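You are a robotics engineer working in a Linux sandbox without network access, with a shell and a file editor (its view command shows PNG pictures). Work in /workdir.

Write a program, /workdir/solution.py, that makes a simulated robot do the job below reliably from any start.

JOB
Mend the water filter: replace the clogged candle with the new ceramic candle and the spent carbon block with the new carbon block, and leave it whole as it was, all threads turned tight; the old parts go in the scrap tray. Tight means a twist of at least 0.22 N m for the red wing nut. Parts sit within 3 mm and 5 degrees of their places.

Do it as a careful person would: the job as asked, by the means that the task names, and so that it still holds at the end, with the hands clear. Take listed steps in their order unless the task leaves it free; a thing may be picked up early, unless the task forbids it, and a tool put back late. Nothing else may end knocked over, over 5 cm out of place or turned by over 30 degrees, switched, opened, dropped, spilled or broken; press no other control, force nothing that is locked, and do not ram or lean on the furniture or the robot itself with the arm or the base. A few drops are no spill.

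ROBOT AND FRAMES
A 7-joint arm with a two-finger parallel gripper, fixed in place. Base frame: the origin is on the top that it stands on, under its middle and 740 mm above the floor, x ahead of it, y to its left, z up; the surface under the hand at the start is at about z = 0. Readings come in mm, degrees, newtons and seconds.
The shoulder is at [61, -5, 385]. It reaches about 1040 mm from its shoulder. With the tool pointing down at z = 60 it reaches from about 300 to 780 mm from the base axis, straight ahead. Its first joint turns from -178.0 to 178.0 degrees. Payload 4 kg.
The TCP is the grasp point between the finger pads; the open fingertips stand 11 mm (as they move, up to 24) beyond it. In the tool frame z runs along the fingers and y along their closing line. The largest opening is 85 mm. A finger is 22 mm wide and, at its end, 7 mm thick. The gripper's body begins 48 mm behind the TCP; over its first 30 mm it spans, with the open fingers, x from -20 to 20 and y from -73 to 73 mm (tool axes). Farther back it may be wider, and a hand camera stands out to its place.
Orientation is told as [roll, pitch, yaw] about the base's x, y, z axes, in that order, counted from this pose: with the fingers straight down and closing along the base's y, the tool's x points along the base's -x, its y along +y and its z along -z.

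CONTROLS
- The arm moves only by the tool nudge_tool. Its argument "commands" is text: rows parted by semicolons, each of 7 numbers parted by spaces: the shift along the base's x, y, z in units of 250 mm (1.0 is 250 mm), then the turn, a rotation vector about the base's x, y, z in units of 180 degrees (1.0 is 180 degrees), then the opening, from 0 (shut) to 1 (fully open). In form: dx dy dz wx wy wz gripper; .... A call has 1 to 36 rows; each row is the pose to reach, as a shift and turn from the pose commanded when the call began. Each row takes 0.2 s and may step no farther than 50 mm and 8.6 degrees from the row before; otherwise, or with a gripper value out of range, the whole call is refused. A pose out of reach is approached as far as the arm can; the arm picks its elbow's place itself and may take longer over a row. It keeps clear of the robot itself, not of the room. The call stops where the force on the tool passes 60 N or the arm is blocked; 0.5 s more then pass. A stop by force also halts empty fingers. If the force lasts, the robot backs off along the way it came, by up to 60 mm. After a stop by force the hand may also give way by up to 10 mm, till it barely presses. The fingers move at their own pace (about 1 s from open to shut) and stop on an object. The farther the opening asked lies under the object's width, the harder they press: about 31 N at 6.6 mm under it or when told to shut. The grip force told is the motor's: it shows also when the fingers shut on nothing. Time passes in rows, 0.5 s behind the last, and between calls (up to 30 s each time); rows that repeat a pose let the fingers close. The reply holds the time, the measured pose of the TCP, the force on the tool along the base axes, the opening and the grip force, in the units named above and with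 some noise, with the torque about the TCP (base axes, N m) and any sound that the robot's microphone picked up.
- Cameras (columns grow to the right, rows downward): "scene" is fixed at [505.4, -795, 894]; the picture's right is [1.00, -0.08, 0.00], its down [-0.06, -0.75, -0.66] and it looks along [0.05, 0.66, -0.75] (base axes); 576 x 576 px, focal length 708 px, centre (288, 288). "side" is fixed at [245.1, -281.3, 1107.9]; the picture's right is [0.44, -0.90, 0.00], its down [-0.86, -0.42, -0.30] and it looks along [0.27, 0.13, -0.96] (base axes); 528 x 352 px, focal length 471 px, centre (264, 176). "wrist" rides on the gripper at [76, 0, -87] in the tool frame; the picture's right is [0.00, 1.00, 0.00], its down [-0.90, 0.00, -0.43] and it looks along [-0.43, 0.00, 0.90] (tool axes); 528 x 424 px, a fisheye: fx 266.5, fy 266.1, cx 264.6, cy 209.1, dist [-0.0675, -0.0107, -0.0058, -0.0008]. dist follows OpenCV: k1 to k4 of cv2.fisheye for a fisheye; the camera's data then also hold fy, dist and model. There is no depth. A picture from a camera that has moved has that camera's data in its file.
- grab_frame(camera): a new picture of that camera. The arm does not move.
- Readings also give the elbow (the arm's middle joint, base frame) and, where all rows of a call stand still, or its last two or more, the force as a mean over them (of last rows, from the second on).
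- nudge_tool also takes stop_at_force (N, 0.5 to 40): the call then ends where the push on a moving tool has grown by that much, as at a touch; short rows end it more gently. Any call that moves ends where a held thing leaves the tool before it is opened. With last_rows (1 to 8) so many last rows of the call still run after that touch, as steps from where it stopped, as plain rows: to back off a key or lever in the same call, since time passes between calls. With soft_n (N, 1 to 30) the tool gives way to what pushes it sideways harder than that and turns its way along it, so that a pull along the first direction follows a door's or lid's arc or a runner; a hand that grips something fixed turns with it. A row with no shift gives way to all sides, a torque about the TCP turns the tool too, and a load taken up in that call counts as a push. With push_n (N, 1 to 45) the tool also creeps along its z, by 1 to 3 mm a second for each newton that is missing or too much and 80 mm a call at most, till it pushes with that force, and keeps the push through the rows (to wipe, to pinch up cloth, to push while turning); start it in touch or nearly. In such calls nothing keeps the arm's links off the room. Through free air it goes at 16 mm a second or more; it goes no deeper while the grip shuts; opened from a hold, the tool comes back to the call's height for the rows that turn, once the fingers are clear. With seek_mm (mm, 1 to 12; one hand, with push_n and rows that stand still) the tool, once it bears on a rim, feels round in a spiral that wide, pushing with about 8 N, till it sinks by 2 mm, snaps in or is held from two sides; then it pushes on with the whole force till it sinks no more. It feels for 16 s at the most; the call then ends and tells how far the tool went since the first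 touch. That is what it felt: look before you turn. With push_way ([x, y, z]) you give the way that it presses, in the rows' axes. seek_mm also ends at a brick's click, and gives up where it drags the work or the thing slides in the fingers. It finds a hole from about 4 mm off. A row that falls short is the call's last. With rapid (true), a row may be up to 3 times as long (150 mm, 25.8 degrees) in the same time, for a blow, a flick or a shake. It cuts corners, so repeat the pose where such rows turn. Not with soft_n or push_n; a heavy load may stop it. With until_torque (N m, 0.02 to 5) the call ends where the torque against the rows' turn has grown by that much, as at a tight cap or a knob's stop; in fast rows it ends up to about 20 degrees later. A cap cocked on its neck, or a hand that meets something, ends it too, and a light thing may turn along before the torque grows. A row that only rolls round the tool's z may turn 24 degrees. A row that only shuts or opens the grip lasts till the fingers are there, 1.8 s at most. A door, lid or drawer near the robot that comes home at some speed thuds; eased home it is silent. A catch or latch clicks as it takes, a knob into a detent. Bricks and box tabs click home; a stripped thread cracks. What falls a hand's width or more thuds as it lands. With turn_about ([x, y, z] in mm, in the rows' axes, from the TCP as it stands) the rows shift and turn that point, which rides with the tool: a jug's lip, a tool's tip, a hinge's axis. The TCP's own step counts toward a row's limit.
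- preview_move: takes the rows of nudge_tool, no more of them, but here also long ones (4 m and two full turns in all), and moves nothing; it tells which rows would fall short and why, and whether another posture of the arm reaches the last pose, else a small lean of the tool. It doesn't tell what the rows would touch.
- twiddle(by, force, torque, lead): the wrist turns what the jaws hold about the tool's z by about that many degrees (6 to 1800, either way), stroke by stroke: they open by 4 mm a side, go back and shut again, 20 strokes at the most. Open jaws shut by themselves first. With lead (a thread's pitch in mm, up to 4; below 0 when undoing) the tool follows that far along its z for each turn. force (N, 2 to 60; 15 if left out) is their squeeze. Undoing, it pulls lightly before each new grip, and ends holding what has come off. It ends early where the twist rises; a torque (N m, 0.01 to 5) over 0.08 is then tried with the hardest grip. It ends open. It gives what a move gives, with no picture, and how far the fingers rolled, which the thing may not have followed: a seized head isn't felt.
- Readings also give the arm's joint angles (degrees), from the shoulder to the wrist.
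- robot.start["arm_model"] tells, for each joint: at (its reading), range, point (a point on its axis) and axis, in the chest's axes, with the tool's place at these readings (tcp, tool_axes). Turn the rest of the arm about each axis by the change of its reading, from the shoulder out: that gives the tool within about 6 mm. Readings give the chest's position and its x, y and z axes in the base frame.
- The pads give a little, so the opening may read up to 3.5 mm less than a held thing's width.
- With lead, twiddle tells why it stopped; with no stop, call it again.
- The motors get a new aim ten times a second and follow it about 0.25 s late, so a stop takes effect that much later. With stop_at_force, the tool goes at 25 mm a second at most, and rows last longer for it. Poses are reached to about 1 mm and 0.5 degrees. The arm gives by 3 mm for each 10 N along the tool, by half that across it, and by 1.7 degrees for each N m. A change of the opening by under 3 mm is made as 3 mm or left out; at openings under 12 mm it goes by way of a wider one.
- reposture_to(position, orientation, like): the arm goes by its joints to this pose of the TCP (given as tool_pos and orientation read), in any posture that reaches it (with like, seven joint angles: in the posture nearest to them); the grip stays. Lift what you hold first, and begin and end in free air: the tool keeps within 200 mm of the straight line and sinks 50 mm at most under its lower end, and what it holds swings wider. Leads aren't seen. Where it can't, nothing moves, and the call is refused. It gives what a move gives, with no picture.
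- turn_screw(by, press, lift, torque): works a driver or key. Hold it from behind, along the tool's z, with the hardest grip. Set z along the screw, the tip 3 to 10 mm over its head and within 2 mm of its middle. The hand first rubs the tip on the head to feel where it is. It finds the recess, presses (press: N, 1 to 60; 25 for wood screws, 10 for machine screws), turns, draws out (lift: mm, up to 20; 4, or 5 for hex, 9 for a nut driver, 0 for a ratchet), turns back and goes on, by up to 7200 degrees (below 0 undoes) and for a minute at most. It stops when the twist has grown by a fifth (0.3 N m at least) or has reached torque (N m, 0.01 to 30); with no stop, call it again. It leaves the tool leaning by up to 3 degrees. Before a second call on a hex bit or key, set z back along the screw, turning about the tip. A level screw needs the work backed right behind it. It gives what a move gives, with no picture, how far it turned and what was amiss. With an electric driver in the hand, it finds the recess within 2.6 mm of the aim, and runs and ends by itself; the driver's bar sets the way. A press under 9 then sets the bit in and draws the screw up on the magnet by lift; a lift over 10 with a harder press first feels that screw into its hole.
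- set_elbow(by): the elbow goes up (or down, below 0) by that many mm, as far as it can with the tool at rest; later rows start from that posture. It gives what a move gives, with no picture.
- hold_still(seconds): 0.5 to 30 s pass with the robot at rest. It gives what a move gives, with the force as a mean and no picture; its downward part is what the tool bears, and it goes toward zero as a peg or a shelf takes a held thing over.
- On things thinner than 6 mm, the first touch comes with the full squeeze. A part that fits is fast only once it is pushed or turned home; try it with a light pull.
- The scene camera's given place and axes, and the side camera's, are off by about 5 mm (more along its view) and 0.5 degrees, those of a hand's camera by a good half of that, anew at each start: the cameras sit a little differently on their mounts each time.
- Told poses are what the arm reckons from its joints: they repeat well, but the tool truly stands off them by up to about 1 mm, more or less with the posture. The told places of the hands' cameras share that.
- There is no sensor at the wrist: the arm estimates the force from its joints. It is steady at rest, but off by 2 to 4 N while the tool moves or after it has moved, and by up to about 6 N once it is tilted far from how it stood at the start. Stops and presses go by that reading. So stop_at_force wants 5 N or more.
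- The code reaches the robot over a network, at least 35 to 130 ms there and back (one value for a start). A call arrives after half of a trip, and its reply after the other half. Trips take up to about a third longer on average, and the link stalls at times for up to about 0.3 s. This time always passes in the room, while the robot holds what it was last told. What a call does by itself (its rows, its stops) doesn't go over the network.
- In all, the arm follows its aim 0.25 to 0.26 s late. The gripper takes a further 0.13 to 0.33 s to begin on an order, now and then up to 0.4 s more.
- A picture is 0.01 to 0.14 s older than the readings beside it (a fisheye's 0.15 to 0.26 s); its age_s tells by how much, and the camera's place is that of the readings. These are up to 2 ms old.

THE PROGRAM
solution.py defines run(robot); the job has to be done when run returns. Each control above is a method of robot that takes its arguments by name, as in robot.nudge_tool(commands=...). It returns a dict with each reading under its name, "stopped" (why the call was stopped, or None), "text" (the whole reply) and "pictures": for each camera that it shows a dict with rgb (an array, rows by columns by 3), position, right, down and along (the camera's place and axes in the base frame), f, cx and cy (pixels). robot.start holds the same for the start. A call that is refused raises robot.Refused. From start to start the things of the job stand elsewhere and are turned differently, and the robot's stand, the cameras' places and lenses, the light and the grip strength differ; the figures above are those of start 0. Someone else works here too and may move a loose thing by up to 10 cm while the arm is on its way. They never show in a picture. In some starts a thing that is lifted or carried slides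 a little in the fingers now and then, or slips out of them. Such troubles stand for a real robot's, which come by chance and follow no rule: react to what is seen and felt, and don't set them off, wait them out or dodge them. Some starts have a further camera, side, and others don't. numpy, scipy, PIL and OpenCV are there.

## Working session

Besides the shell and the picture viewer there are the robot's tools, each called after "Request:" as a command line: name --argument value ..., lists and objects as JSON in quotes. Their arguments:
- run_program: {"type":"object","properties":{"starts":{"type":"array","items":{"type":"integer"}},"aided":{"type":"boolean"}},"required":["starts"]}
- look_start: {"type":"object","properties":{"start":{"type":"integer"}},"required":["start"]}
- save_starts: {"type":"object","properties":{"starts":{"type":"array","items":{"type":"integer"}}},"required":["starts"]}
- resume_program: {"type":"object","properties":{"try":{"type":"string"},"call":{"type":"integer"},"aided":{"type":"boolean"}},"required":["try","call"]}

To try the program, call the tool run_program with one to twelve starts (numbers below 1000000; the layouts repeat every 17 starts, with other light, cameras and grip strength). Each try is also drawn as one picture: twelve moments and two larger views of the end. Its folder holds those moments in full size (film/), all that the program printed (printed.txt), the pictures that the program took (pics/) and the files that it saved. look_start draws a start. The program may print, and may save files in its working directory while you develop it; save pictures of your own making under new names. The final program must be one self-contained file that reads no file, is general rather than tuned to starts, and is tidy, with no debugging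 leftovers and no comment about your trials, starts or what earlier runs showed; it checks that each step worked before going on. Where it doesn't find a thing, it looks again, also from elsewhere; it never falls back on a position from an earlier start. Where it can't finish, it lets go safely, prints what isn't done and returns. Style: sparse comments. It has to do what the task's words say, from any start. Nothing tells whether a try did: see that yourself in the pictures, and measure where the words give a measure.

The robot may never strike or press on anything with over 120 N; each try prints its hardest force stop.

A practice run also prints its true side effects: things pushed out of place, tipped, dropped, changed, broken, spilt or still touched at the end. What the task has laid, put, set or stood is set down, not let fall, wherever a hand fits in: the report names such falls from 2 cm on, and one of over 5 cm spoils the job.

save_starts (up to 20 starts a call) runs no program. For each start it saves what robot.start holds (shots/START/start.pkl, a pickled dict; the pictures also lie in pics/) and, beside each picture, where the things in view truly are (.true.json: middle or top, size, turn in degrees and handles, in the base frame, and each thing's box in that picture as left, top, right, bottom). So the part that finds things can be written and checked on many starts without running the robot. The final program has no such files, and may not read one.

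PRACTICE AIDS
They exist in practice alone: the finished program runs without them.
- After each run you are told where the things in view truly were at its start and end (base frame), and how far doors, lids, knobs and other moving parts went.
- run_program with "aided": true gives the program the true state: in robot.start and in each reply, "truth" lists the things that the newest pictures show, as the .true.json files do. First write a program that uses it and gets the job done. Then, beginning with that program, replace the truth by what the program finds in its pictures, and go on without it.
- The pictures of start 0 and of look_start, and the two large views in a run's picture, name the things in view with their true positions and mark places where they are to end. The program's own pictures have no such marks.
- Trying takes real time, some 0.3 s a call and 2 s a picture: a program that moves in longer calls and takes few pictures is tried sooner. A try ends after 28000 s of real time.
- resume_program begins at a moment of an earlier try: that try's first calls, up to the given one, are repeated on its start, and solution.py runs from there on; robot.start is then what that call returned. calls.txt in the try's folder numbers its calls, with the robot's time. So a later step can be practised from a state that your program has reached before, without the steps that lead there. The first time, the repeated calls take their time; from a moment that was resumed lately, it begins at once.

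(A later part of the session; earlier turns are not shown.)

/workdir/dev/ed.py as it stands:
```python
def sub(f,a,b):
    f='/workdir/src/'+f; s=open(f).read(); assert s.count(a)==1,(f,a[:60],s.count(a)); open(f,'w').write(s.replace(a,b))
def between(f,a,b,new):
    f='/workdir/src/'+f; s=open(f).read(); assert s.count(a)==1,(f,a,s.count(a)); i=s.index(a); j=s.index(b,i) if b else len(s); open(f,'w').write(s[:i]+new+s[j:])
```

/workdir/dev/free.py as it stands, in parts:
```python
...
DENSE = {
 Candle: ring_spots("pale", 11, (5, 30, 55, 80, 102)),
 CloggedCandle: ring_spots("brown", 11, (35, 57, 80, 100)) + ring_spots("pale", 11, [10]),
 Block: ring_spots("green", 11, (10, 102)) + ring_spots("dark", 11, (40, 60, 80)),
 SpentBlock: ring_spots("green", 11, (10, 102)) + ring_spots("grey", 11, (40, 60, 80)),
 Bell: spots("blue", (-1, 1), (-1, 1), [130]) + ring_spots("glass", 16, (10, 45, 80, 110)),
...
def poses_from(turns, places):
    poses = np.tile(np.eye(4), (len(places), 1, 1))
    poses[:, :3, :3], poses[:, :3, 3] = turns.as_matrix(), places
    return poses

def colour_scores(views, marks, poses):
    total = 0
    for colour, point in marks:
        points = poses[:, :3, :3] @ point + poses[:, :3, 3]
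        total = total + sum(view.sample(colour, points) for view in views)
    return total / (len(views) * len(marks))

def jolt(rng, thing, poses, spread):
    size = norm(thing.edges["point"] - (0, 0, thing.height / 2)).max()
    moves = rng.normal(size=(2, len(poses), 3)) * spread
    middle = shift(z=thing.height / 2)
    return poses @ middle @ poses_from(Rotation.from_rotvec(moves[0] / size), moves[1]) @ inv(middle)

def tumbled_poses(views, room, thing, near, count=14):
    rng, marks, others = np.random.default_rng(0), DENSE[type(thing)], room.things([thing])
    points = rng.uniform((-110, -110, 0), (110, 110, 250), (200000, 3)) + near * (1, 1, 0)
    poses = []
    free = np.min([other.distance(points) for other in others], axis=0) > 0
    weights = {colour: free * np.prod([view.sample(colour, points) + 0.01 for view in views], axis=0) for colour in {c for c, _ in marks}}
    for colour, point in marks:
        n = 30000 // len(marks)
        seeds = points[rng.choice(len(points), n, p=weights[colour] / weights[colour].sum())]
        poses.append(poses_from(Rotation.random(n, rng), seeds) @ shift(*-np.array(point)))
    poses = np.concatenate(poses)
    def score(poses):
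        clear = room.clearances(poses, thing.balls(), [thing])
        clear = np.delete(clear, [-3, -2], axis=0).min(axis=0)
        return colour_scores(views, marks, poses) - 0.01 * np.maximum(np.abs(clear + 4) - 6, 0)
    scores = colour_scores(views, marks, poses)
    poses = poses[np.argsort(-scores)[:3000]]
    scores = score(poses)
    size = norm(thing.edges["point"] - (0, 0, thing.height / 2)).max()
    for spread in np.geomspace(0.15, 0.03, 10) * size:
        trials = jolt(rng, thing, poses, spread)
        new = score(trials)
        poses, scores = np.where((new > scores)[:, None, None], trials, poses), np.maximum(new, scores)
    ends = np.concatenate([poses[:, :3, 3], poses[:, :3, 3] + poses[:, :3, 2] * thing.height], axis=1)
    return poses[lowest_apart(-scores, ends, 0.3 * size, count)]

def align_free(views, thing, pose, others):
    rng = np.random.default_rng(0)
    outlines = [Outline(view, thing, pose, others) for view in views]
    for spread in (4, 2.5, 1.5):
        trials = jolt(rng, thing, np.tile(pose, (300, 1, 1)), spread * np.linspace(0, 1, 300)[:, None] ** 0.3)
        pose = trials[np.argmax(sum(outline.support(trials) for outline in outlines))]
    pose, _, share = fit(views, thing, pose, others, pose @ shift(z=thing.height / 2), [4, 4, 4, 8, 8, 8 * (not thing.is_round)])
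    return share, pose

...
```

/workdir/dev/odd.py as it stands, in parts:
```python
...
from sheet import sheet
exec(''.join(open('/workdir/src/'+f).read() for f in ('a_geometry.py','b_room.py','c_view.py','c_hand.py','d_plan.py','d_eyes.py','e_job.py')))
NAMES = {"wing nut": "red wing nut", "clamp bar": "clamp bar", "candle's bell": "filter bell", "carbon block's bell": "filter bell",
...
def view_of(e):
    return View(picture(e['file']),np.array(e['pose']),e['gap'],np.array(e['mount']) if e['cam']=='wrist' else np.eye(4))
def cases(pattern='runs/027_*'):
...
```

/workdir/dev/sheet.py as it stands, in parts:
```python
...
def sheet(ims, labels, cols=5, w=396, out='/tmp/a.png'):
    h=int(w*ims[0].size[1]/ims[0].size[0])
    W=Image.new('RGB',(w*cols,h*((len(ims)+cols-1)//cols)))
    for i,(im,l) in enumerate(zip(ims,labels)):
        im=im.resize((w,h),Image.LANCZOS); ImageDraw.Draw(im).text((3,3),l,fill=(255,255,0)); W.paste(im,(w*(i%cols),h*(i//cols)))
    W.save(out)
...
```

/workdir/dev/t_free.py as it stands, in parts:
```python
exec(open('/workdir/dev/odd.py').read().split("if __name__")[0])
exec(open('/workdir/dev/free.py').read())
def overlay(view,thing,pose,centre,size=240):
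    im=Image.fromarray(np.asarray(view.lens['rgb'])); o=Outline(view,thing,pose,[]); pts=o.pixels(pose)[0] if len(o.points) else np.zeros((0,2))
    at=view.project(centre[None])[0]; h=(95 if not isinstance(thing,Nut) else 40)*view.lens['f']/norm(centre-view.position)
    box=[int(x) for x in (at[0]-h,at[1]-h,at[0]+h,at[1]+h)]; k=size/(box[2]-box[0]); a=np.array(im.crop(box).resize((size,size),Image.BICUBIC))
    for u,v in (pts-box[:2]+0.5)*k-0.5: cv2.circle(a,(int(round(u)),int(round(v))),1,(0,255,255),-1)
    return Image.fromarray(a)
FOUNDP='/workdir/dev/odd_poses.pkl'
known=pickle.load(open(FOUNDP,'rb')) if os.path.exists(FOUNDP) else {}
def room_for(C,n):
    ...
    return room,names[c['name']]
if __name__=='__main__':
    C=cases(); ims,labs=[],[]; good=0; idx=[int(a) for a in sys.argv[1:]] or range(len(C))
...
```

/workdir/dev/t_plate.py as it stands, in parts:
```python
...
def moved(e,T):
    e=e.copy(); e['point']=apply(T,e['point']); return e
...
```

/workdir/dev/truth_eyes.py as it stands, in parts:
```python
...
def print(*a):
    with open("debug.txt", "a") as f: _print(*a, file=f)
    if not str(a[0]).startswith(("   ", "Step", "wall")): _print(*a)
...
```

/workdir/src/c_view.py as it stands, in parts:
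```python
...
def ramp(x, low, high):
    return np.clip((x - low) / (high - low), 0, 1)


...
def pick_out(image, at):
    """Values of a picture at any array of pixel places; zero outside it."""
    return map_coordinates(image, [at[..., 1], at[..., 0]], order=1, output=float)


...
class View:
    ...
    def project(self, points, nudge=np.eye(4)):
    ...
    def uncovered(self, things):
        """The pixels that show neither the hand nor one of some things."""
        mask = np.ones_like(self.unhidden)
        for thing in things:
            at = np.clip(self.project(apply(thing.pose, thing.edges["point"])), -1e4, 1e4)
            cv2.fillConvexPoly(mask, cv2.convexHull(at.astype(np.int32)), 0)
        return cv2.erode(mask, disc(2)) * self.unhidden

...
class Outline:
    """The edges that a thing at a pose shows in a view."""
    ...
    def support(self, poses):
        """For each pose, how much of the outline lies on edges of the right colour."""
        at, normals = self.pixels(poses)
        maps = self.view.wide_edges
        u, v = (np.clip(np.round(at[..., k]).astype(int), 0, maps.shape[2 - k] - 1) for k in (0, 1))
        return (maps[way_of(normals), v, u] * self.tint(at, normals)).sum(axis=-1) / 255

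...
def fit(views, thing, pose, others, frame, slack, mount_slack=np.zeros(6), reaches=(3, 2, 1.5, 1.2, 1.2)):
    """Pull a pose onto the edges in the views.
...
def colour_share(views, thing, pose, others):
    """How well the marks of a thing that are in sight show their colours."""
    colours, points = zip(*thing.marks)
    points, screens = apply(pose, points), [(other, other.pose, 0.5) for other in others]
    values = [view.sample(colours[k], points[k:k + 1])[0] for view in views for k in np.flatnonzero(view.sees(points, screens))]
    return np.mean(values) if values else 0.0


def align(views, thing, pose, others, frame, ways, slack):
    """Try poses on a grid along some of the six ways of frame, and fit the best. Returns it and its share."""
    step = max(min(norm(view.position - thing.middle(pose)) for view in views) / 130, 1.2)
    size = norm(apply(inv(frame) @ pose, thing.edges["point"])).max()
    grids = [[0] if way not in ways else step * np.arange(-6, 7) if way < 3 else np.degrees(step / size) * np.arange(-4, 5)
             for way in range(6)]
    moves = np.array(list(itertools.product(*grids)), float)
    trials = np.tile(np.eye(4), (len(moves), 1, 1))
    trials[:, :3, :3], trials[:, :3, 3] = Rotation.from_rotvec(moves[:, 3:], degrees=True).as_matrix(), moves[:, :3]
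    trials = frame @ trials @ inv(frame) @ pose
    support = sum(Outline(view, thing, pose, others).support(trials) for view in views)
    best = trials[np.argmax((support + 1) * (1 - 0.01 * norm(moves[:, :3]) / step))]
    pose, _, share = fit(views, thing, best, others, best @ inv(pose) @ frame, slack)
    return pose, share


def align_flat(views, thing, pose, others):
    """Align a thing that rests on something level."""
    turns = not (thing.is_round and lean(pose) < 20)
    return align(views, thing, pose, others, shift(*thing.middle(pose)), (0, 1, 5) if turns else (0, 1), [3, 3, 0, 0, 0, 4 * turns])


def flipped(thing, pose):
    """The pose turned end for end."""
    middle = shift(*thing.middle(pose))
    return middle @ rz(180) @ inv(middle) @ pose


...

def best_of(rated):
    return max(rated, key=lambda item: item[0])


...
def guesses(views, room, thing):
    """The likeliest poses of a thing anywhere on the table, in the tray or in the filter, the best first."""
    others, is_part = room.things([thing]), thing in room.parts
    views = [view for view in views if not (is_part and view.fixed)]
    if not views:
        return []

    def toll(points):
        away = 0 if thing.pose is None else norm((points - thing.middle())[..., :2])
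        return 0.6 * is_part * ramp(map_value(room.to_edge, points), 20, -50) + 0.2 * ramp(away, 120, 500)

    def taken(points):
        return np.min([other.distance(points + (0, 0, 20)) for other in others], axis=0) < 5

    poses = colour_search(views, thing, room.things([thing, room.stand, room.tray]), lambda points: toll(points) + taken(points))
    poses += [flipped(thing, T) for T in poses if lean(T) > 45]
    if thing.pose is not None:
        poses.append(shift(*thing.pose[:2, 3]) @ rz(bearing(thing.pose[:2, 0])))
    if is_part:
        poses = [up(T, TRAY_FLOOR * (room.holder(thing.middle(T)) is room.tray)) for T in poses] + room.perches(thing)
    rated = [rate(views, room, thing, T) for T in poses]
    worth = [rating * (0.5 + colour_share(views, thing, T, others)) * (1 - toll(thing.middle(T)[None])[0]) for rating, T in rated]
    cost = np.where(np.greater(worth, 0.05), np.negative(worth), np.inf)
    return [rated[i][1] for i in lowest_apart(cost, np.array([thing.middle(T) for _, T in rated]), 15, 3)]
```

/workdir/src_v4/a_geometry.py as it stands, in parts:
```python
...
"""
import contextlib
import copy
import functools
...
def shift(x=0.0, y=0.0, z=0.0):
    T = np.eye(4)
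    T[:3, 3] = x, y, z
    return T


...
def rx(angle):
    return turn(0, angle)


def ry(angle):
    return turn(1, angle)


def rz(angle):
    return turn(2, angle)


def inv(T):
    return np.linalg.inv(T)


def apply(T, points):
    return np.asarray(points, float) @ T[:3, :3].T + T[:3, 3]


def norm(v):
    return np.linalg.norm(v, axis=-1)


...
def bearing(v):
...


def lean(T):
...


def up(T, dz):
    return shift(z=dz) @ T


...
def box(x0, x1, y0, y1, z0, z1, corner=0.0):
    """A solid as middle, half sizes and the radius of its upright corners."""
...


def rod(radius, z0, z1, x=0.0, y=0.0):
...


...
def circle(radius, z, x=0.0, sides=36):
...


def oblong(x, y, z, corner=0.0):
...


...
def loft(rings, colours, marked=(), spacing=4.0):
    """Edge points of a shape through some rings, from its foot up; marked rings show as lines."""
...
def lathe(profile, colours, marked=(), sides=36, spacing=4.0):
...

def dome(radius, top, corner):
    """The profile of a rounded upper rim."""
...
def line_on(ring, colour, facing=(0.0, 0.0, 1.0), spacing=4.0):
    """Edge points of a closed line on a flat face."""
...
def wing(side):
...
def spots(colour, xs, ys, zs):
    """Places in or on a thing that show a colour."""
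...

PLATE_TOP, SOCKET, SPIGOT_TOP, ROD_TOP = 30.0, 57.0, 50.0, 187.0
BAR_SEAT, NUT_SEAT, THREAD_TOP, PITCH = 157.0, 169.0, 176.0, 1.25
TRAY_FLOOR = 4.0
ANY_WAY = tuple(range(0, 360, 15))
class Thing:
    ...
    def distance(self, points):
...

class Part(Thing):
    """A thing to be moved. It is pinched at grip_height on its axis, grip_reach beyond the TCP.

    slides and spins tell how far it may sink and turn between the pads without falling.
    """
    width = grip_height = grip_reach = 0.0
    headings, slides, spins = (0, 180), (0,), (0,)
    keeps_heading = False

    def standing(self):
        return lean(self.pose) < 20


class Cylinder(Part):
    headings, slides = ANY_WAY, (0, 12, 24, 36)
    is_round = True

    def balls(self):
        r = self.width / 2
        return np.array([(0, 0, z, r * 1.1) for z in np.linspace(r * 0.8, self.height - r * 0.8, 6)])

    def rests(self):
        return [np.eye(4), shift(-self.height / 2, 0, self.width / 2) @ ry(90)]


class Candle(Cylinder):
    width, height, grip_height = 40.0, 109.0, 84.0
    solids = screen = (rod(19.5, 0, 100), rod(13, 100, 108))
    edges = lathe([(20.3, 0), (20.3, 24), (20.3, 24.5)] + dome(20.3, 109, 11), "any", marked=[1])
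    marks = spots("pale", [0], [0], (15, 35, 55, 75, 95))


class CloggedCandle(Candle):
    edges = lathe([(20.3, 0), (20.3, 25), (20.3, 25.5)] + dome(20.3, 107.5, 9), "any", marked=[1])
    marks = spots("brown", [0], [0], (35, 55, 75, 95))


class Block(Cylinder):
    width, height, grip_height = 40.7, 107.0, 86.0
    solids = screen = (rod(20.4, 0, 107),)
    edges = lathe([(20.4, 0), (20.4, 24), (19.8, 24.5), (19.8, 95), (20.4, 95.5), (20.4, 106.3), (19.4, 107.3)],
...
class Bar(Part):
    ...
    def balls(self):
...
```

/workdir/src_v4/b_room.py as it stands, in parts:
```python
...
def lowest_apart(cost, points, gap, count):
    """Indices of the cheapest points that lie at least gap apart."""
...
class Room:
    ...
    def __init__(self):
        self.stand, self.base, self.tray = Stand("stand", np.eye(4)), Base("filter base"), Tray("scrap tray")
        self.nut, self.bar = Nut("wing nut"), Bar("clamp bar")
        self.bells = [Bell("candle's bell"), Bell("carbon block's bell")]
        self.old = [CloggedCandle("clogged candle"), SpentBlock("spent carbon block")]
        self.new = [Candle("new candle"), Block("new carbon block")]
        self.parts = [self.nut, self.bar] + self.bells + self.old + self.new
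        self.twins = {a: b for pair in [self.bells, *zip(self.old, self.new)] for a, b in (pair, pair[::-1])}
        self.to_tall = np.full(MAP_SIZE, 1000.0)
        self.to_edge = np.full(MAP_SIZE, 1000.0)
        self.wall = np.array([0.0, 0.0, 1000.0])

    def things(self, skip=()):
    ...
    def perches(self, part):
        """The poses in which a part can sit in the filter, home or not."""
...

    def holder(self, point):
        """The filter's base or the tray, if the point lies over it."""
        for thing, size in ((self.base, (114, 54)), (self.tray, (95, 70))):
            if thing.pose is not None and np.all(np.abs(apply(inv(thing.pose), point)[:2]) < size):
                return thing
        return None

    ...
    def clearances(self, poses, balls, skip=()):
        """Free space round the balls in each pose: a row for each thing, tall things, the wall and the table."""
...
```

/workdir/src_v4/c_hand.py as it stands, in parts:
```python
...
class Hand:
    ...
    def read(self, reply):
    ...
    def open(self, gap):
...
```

```bash
cd /workdir && timeout 570 python3 dev/t_free.py
```

```text
0 new carbon block ok  rating 0.57 err 0.7 tilt 90/90  2.9s
1 candle's bell ok  rating 0.52 err 0.5 tilt 90/90  2.5s
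2 carbon block's bell ok  rating 0.64 err 0.9 tilt 90/90  2.5s
3 clogged candle ok  rating 0.60 err 0.6 tilt 110/111  2.2s
4 new candle ok  rating 0.58 err 1.8 tilt 90/90  2.1s
5 clamp bar BAD rating 0.54 err 2.7 tilt 121/180  3.8s
6 candle's bell ok  rating 0.58 err 1.6 tilt 109/109  2.6s
7 carbon block's bell BAD rating 0.29 err 5.4 tilt 68/112  2.6s
8 spent carbon block ok  rating 0.57 err 1.2 tilt 90/90  2.9s
9 candle's bell ok  rating 0.56 err 0.8 tilt 90/90  2.6s
10 new candle ok  rating 0.66 err 1.2 tilt 100/100  2.2s
11 wing nut ok  rating 0.62 err 1.3 tilt 6/0  1.8s
12 candle's bell BAD rating 0.20 err 10.3 tilt 60/112  2.4s
13 carbon block's bell ok  rating 0.48 err 1.0 tilt 90/90  2.5s
14 clogged candle ok  rating 0.56 err 1.2 tilt 88/91  2.2s
15 spent carbon block ok  rating 0.60 err 1.0 tilt 61/61  3.0s
16 new carbon block ok  rating 0.64 err 1.3 tilt 89/90  2.9s
17 candle's bell ok  rating 0.53 err 0.6 tilt 90/90  2.5s
18 clogged candle ok  rating 0.58 err 1.6 tilt 88/91  2.2s
19 new candle ok  rating 0.55 err 1.4 tilt 92/92  2.2s
20 carbon block's bell BAD rating 0.16 err 87.4 tilt 57/90  2.7s
21 candle's bell ok  rating 0.56 err 0.9 tilt 90/90  2.7s
22 carbon block's bell ok  rating 0.61 err 0.9 tilt 90/90  2.7s
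23 spent carbon block ok  rating 0.63 err 0.7 tilt 90/90  3.3s
24 new carbon block ok  rating 0.68 err 0.8 tilt 89/90  3.2s
25 wing nut ok  rating 0.49 err 1.6 tilt 123/124  2.0s
26 carbon block's bell BAD rating 0.45 err 8.2 tilt 94/105  2.7s
27 clogged candle ok  rating 0.75 err 1.5 tilt 0/0  2.0s
28 spent carbon block ok  rating 0.63 err 1.0 tilt 70/69  3.0s
29 wing nut ok  rating 0.47 err 0.3 tilt 123/124  2.0s
30 carbon block's bell BAD rating 0.07 err 106.8 tilt 141/90  2.4s
31 clogged candle ok  rating 0.65 err 1.9 tilt 88/90  2.5s
32 new candle ok  rating 0.68 err 1.5 tilt 63/64  2.3s
33 spent carbon block ok  rating 0.60 err 2.0 tilt 90/90  3.2s
34 candle's bell ok  rating 0.54 err 1.4 tilt 90/90  2.8s
35 wing nut ok  rating 0.61 err 0.8 tilt 122/124  1.9s
36 clogged candle ok  rating 0.69 err 1.7 tilt 51/50  2.2s
37 new candle ok  rating 0.53 err 0.9 tilt 91/90  2.4s
38 new carbon block ok  rating 0.56 err 0.8 tilt 90/90  3.3s
39 carbon block's bell ok  rating 0.55 err 0.7 tilt 90/90  2.7s
40 wing nut ok  rating 0.53 err 0.4 tilt 96/95  2.2s
41 clamp bar ok  rating 0.69 err 0.4 tilt 5/180  3.7s
42 candle's bell ok  rating 0.48 err 0.9 tilt 89/90  2.6s
43 carbon block's bell ok  rating 0.44 err 1.2 tilt 90/90  2.5s
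44 spent carbon block ok  rating 0.57 err 0.6 tilt 91/90  3.0s
39 of 45
```

View /tmp/a.png

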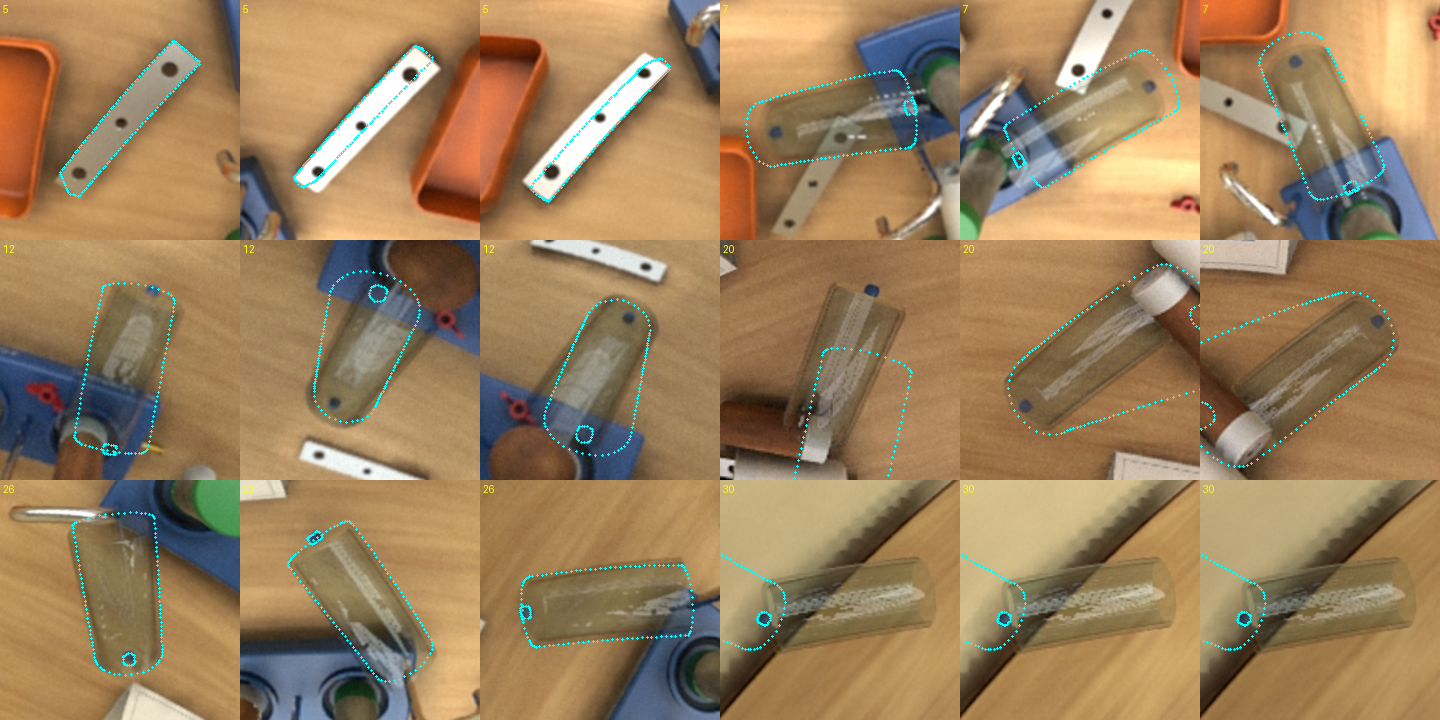

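```bash
cd /workdir && python3 - <<'E'
s=open('dev/free.py').read()
s=s[:s.index('def colour_scores')]+'''
def jolt(rng, thing, poses, spread):
    size = norm(thing.edges["point"] - (0, 0, thing.height / 2)).max()
    moves = rng.normal(size=(2, len(poses), 3)) * spread
    middle = shift(z=thing.height / 2)
    return poses @ middle @ poses_from(Rotation.from_rotvec(moves[0] / size), moves[1]) @ inv(middle)

def tumbled_poses(rng, views, room, thing, near, count=14):
    marks, others = DENSE[type(thing)], room.things([thing, room.stand])
    maps = {colour: [view.maps[colour] * view.uncovered([t for t in others if t.marks[0][0] == colour]) / 255 for view in views]
            for colour, _ in marks}
    def shown(colour, points):
        return np.array([pick_out(image, view.project(points)) for view, image in zip(views, maps[colour])])
    def score(poses):
        clear = room.clearances(poses, thing.balls(), [thing])
        clear = np.delete(clear, [-3, -2], axis=0).min(axis=0)
        colours = np.mean([shown(colour, poses[:, :3, :3] @ point + poses[:, :3, 3]) for colour, point in marks], axis=(0, 1))
        return colours - 0.01 * np.maximum(np.abs(clear + 4) - 6, 0)
    points = rng.uniform((-110, -110, 0), (110, 110, 250), (200000, 3)) + near * (1, 1, 0)
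    weights = {colour: np.prod(shown(colour, points) + 0.01, axis=0) for colour in maps}
    poses = []
    for colour, point in marks:
        seeds = rng.choice(points, 30000 // len(marks), p=weights[colour] / weights[colour].sum())
        poses.append(poses_from(Rotation.random(len(seeds), rng), seeds) @ shift(*-np.array(point)))
    poses = np.concatenate(poses)
    scores = score(poses)
    size = norm(thing.edges["point"] - (0, 0, thing.height / 2)).max()
    for spread in np.geomspace(0.15, 0.03, 10) * size:
        kept = np.argsort(-scores)[:3000]
        trials = jolt(rng, thing, poses[kept], spread)
        new = score(trials)
        poses, scores = np.where((new > scores[kept])[:, None, None], trials, poses[kept]), np.maximum(new, scores[kept])
    ends = np.concatenate([poses[:, :3, 3], poses[:, :3, 3] + poses[:, :3, 2] * thing.height], axis=1)
    return poses[lowest_apart(-scores, ends, 0.3 * size, count)]

def rate_free(rng, views, room, thing, pose):
    others = room.things([thing])
    for spread in (4, 2.5, 1.5):
        trials = jolt(rng, thing, np.tile(pose, (300, 1, 1)), spread * np.linspace(0, 1, 300)[:, None] ** 0.3)
        pose = trials[np.argmax(sum(Outline(view, thing, pose, []).support(trials) for view in views))]
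    pose, _, share = fit(views, thing, pose, others, pose @ shift(z=thing.height / 2), [4, 4, 4, 8, 8, 8 * (not thing.is_round)])
    return share * ramp(colour_share(views, thing, pose, others), 0, 0.2), pose

def search_near(views, room, thing, near):
    rng = np.random.default_rng(0)
    out = [rate_free(rng, views, room, thing, T) for T in tumbled_poses(rng, views, room, thing, near)]
    middle = shift(z=thing.height / 2)
    for _ in range(2):
        pose = best_of(out)[1]
        out += [rate_free(rng, views, room, thing, pose @ middle @ rx(roll) @ inv(middle)) for roll in (0, 0, 45, -45, 90, -90, 180)]
    if os.environ.get("V"): print([("%.2f" % r, thing.middle(T).round().tolist(), round(lean(T))) for r, T in out])
    return best_of(out)
'''
open('dev/free.py','w').write(s)
E
timeout 570 python3 dev/t_free.py 5 7 12 20 26 30 41 43
```

```text
5 clamp bar BAD rating 0.72 err 2.3 tilt 14/180  7.2s
7 carbon block's bell ok  rating 0.43 err 1.7 tilt 111/112  4.3s
12 candle's bell ok  rating 0.51 err 0.7 tilt 113/112  4.3s
20 carbon block's bell BAD rating 0.20 err 95.6 tilt 49/90  4.3s
26 carbon block's bell ok  rating 0.56 err 0.3 tilt 105/105  4.3s
30 carbon block's bell BAD rating 0.08 err 92.3 tilt 148/90  4.3s
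41 clamp bar ok  rating 0.72 err 0.4 tilt 1/180  7.1s
43 carbon block's bell ok  rating 0.44 err 1.2 tilt 90/90  4.3s
5 of 8
```

View /tmp/a.png

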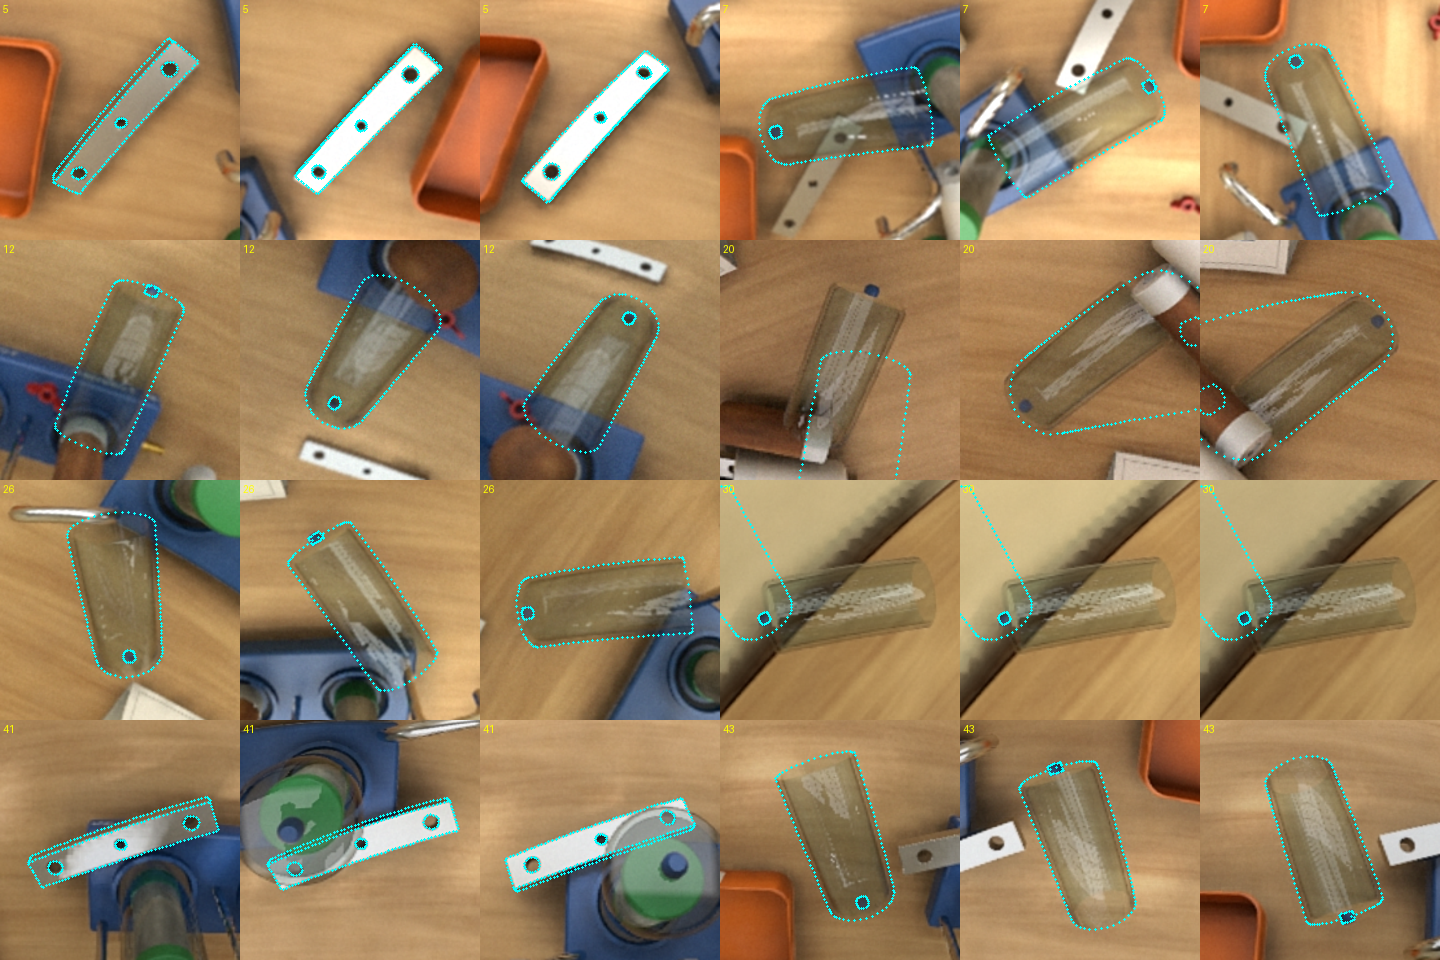

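```bash
cd /workdir && python3 - <<'E'
exec(open('dev/ed.py').read())
A='a_geometry.py'
sub(A,'import contextlib\n','import collections\nimport contextlib\n')
sub(A,'''def inv(T):
''','''def stack(turns, places):
    poses = np.tile(np.eye(4), (len(places), 1, 1))
    poses[:, :3, :3], poses[:, :3, 3] = turns.as_matrix(), places
    return poses


def inv(T):
''')
sub(A,'''PLATE_TOP, SOCKET''','''def band(colour, radius, zs):
    return spots(colour, (-radius, radius), (-radius, radius), zs)


Hold = collections.namedtuple("Hold", "cost frame width opening")


def pinches(*places):
    """Holds from (cost, frame, width), with the fingers closing along the frame's y, from far off or from close by."""
    return [Hold(cost + more, frame, width, min(width + spare, 85.0))
            for cost, frame, width in places for more, spare in ((0, 24), (45, 10))]


def pinches_at(width, *heights):
    return pinches(*[(30 * k, shift(z=z), width) for k, z in enumerate(heights)])


PLATE_TOP, SOCKET''')
between(A,'class Part(Thing):',None,'''class Part(Thing):
    """A thing to be moved. It is pinched at one of its holds, grip_reach beyond the TCP; the first is the usual one.

    slides and spins tell how far it may sink and turn between the pads without falling.
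    tips are the angles at which it may be left on the table when one move can't stand it up.
    """
    width = grip_reach = 0.0
    holds, headings, slides, spins, tips = (), (0, 180), (0,), (0,), ()
    keeps_heading = False

    def __init__(self, name):
        super().__init__(name)
        self.hold = self.holds[0]

    def standing(self):
        return lean(self.pose) < 20

    def turned(self, pose, rotation):
        """A pose turned about the part's middle."""
        return pose @ shift(z=self.height / 2) @ rotation @ shift(z=-self.height / 2)

    def tipped(self, angle):
        """The part tipped over onto a top, with its middle over the origin."""
        T = self.turned(np.eye(4), ry(angle) if self.is_round else rx(angle))
        return up(T, -apply(T, self.edges["point"])[:, 2].min())


class Cylinder(Part):
    headings, slides, tips = ANY_WAY, (0, 12, 24, 36), (90,)
    is_round = True

    def balls(self):
        r = self.width / 2
        return np.array([(0, 0, z, r * 1.1) for z in np.linspace(r * 0.8, self.height - r * 0.8, 6)])

    def rests(self):
        return [np.eye(4), self.tipped(90)]


class Candle(Cylinder):
    width, height = 40.0, 109.0
    holds = pinches_at(width, 84, 55, 25)
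    solids = screen = (rod(19.5, 0, 100), rod(13, 100, 108))
    edges = lathe([(20.3, 0), (20.3, 24), (20.3, 24.5)] + dome(20.3, 109, 11), "any", marked=[1])
    marks = band("pale", 10, (8, 30, 55, 80, 100))


class CloggedCandle(Candle):
    edges = lathe([(20.3, 0), (20.3, 25), (20.3, 25.5)] + dome(20.3, 107.5, 9), "any", marked=[1])
    marks = band("brown", 10, (35, 57, 80, 100)) + band("pale", 10, [10])


class Block(Cylinder):
    width, height = 40.7, 107.0
    holds = pinches_at(width, 86, 55, 22)
    solids = screen = (rod(20.4, 0, 107),)
    edges = lathe([(20.4, 0), (20.4, 24), (19.8, 24.5), (19.8, 95), (20.4, 95.5), (20.4, 106.3), (19.4, 107.3)],
                  ["green", "green", "any", "any", "green", "green", "green"], marked=[1, 4])
    marks = band("green", 10, (10, 100, 104)) + band("dark", 10, (42, 70))


class SpentBlock(Block):
    marks = band("green", 10, (10, 100, 104)) + band("grey", 10, (42, 70))


class Bell(Cylinder):
    width, height = 58.3, 135.0
    holds = pinches_at(width, 106, 70, 30)
    screen = (rod(5, 127, 133),)
    solids = screen + (rod(29.5, 0, 127),)
    edges = np.concatenate([lathe([(29.9, 0)] + dome(29.9, 127, 4), "any"), lathe([(5.1, 127), (5.1, 133)], "blue", sides=16)])
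    marks = band("blue", 1, (129, 131)) + band("glass", 16, (10, 45, 80, 110))
    keeps_heading = True


class Bar(Part):
    width, height, grip_reach, tips = 26.0, 12.0, 20.0, (25, 50)
    holds = pinches((0, shift(z=6), 26), (30, shift(35, 0, 6), 26), (60, shift(62, 0, 6), 26), (60, shift(0, 7, 6) @ rx(-90), 12))
    solids = screen = (box(-76, 76, -13, 13, 0, 12),)
    edges = np.concatenate([loft([oblong(76, 13, 0), oblong(76, 13, 12)], "any", marked=[0, 1], spacing=3)]
                           + [line_on(circle(r, z, x, 16), "any", (0, 0, np.sign(z - 6)))
                              for x, r in ((-SOCKET, 6.1), (0, 4.4), (SOCKET, 6.1)) for z in (0, 12)])
    marks = spots("grey", (-70, -42, -20, 20, 42, 70), (-8, 8), (4, 8))
    keeps_heading = True

    def balls(self):
        return np.array([(x, y, 6, 7) for x in np.linspace(-70, 70, 13) for y in (-7, 7)])


class Nut(Part):
    width, height, grip_reach = 15.2, 18.0, 20.0
    spins, tips = (0, -11, 11, -22, 22), range(15, 121, 15)
    holds = pinches((0, shift(z=6), 15.2), (60, shift(z=13) @ rz(90), 41))
    solids = screen = (rod(7.6, 0, 10), box(-20.5, 20.5, -2, 2, 4, 18))
    edges = np.concatenate([lathe([(8.2, 0), (7.8, 8.8)], "red", sides=20), line_on(circle(4.3, 8.8, 0, 12), "red"),
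                            line_on(circle(4.3, 0, 0, 12), "red", (0, 0, -1)), wing(1), wing(-1)])
    marks = spots("red", (-16, 16), [0], (10, 15)) + spots("red", (-10, 10), [0], [5]) + spots("red", [0], (-6, 6), (2, 7))

    def balls(self):
        return np.array([(0, 0, 8, 8), (-14, 0, 12, 7), (14, 0, 12, 7)], float)
''')

B='b_room.py'
sub(B,'''        self.twins = {a: b for pair in [self.bells, *zip(self.old, self.new)] for a, b in (pair, pair[::-1])}
''','')
sub(B,'''    def holder(self, point):''','''    def rests_near(self, part, pose):
        """The poses in which a part would rest level about where it is in some pose."""
        middle = part.middle(pose)
        floor = {self.tray: TRAY_FLOOR, self.base: PLATE_TOP}.get(self.holder(middle), 0.0)
        return [shift(*middle[:2], floor) @ rz(bearing(pose[:2, 2 if part.is_round else 0])) @ rest for rest in part.rests()]

    def taken_by_twin(self, thing, pose):
        """Whether another part of about the same shape is known to be there."""
        twins = [part for part in self.things([thing]) if part.is_round and abs(part.height - thing.height) < 5]
        return any(twin.distance(thing.middle(pose)[None])[0] < 0 for twin in twins)

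    def holder(self, point):''')

V='c_view.py'
sub(V,'''    trials = np.tile(np.eye(4), (len(moves), 1, 1))
    trials[:, :3, :3], trials[:, :3, 3] = Rotation.from_rotvec(moves[:, 3:], degrees=True).as_matrix(), moves[:, :3]
    trials = frame @ trials @ inv(frame) @ pose
''','''    trials = frame @ stack(Rotation.from_rotvec(moves[:, 3:], degrees=True), moves[:, :3]) @ inv(frame) @ pose
''')
between(V,'def flipped(thing, pose):','def best_of(rated):','''def rating_of(views, room, thing, pose, share):
    return 0.0 if room.taken_by_twin(thing, pose) else share * ramp(colour_share(views, thing, pose, room.things([thing])), 0, 0.2)


def rate(views, room, thing, pose):
    """Align a resting thing. Returns how well it then suits the views, and its pose."""
    pose, share = align_flat(views, thing, pose, room.things([thing]))
    return rating_of(views, room, thing, pose, share), pose


''')
sub(V,'''[flipped(thing, T) for T in poses if lean(T) > 45]''','''[thing.turned(T, ry(180)) for T in poses if lean(T) > 45]''')
open('src/'+V,'a').write('''

# ---------------------------------------------------------------- parts that lie anyhow

def radius_of(part):
    return norm(part.edges["point"] - (0, 0, part.height / 2)).max()


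def jolted(rng, part, poses, spread):
    """Each pose shifted and turned at random, so that the part's ends move by about spread."""
    turns, shifts = rng.normal(size=(2, len(poses), 3)) * spread
    return part.turned(poses, stack(Rotation.from_rotvec(turns / radius_of(part)), shifts))


def tumbled_poses(rng, views, room, part, near):
    """Poses in any attitude near a point, in which a part touches something and its marks show their colours."""
    others = room.things([part, room.stand])
    maps = {colour: [view.maps[colour] * view.uncovered([t for t in others if t.marks[0][0] == colour]) / 255 for view in views]
            for colour in dict(part.marks)}

    def shown(colour, points):
        return np.array([pick_out(image, view.project(points)) for view, image in zip(views, maps[colour])])

    def score(poses):
        clear = np.delete(room.clearances(poses, part.balls(), [part]), [-3, -2], axis=0).min(axis=0)
        colours = [shown(colour, poses[:, :3, :3] @ point + poses[:, :3, 3]) for colour, point in part.marks]
        return np.mean(colours, axis=(0, 1)) - 0.01 * np.maximum(np.abs(clear + 4) - 6, 0)

    points = rng.uniform((-110, -110, 0), (110, 110, 250), (200000, 3)) + near * (1, 1, 0)
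    weights = {colour: np.prod(shown(colour, points) + 0.01, axis=0) for colour in maps}
    count = 30000 // len(part.marks)
    poses = np.concatenate([stack(Rotation.random(count, rng), rng.choice(points, count, p=weights[colour] / weights[colour].sum()))
                            @ inv(shift(*point)) for colour, point in part.marks])
    scores = score(poses)
    for spread in np.geomspace(0.15, 0.03, 10) * radius_of(part):
        kept = np.argsort(-scores)[:3000]
        trials = jolted(rng, part, poses[kept], spread)
        new = score(trials)
        poses, scores = np.where((new > scores[kept])[:, None, None], trials, poses[kept]), np.maximum(new, scores[kept])
    ends = np.hstack([poses[:, :3, 3], poses[:, :3, 3] + poses[:, :3, 2] * part.height])
    return poses[lowest_apart(-scores, ends, 0.3 * radius_of(part), 14)]


def rate_free(rng, views, room, part, pose):
    """Align a part in all six ways. Returns how well it then suits the views, and its pose."""
    for spread in (4, 2.5, 1.5):
        trials = jolted(rng, part, np.tile(pose, (300, 1, 1)), spread * np.linspace(0, 1, 300)[:, None] ** 0.3)
        pose = trials[np.argmax(sum(Outline(view, part, pose, []).support(trials) for view in views))]
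    slack = [4, 4, 4, 8, 8, 0 if part.is_round else 8]
    pose, _, share = fit(views, part, pose, room.things([part]), pose @ shift(z=part.height / 2), slack)
    return rating_of(views, room, part, pose, share), pose


def locate(views, room, part, guess):
    """The rating and the pose of a part near a guess. A level rest or its seat is preferred to an odd pose."""
    rng = np.random.default_rng(0)
    rated = [rate_free(rng, views, room, part, T) for T in tumbled_poses(rng, views, room, part, part.middle(guess))]
    for _ in range(2):
        pose = best_of(rated)[1]
        rated += [rate_free(rng, views, room, part, part.turned(pose, rx(roll))) for roll in (0, 0, 45, -45, 90, -90, 180)]
    rating, pose = best_of(rated)
    if part is room.bar and lean(pose) > 90:
        pose = part.turned(pose, rx(180))
    plain = best_of([rate(views, room, part, T) for T in [guess] + room.rests_near(part, pose) + room.perches(part)])
    return plain if plain[0] > rating - 0.08 else (rating, pose)
''')
E
cat > dev/t_loc.py <<'E'
exec(open('/workdir/dev/t_free.py').read().replace("exec(open('/workdir/dev/free.py').read())","").split("if __name__")[0])
_rf,_rate=rate_free,rate
LOG={}
def rate_free(*a):
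    r=_rf(*a); LOG['free']=max(LOG.get('free',0),r[0]); return r
def rate(*a):
    r=_rate(*a); LOG['plain']=max(LOG.get('plain',0),r[0]); return r
if __name__=='__main__':
    C=cases(); ims,labs=[],[]; good=0; idx=[int(a) for a in sys.argv[1:]] or range(len(C))
    for n in idx:
        c=C[n]; t=c['truth']; room,part=room_for(C,n); V=[view_of(c['S'][k]) for k in c['odd']]; centre=np.array(t['centre']); LOG.clear()
        t0=time.time(); rating,T=locate(V,room,part,shift(*(centre+np.random.default_rng(n).normal(size=3)*20)[:2]))
        err=norm(part.middle(T)-centre); tilt=lean(T); terr=min(abs(tilt-t['tilt']),abs(180-tilt-t['tilt']) if part is room.bar else 99)
        ok=err<3.5 and terr<7
        if ok: known[n]=T; good+=1
        print(n,part.name,'%s rating %.2f (free %.2f plain %.2f) err %.1f tilt %.0f/%d  %.1fs'%('ok ' if ok else 'BAD',rating,LOG['free'],LOG['plain'],err,tilt,t['tilt'],time.time()-t0),flush=True)
        if not ok or len(idx)<9:
            for v in V: ims.append(overlay(v,part,T,centre)); labs.append(str(n))
    print(good,'of',len(idx)); pickle.dump(known,open(FOUNDP,'wb'))
    if ims: sheet(ims,labs,6,240)
E
timeout 570 python3 dev/t_loc.py
```

```text
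Traceback (most recent call last):
  File "/workdir/dev/t_loc.py", line 1, in <module>
    exec(open('/workdir/dev/t_free.py').read().replace("exec(open('/workdir/dev/free.py').read())","").split("if __name__")[0])
    ~~~~^^^^^^^^^^^^^^^^^^^^^^^^^^^^^^^^^^^^^^^^^^^^^^^^^^^^^^^^^^^^^^^^^^^^^^^^^^^^^^^^^^^^^^^^^^^^^^^^^^^^^^^^^^^^^^^^^^^^^^^
  File "<string>", line 1
    exec(open('/workdir/dev/odd.py').read().split("
                                                  ^
SyntaxError: unterminated string literal (detected at line 1)
```

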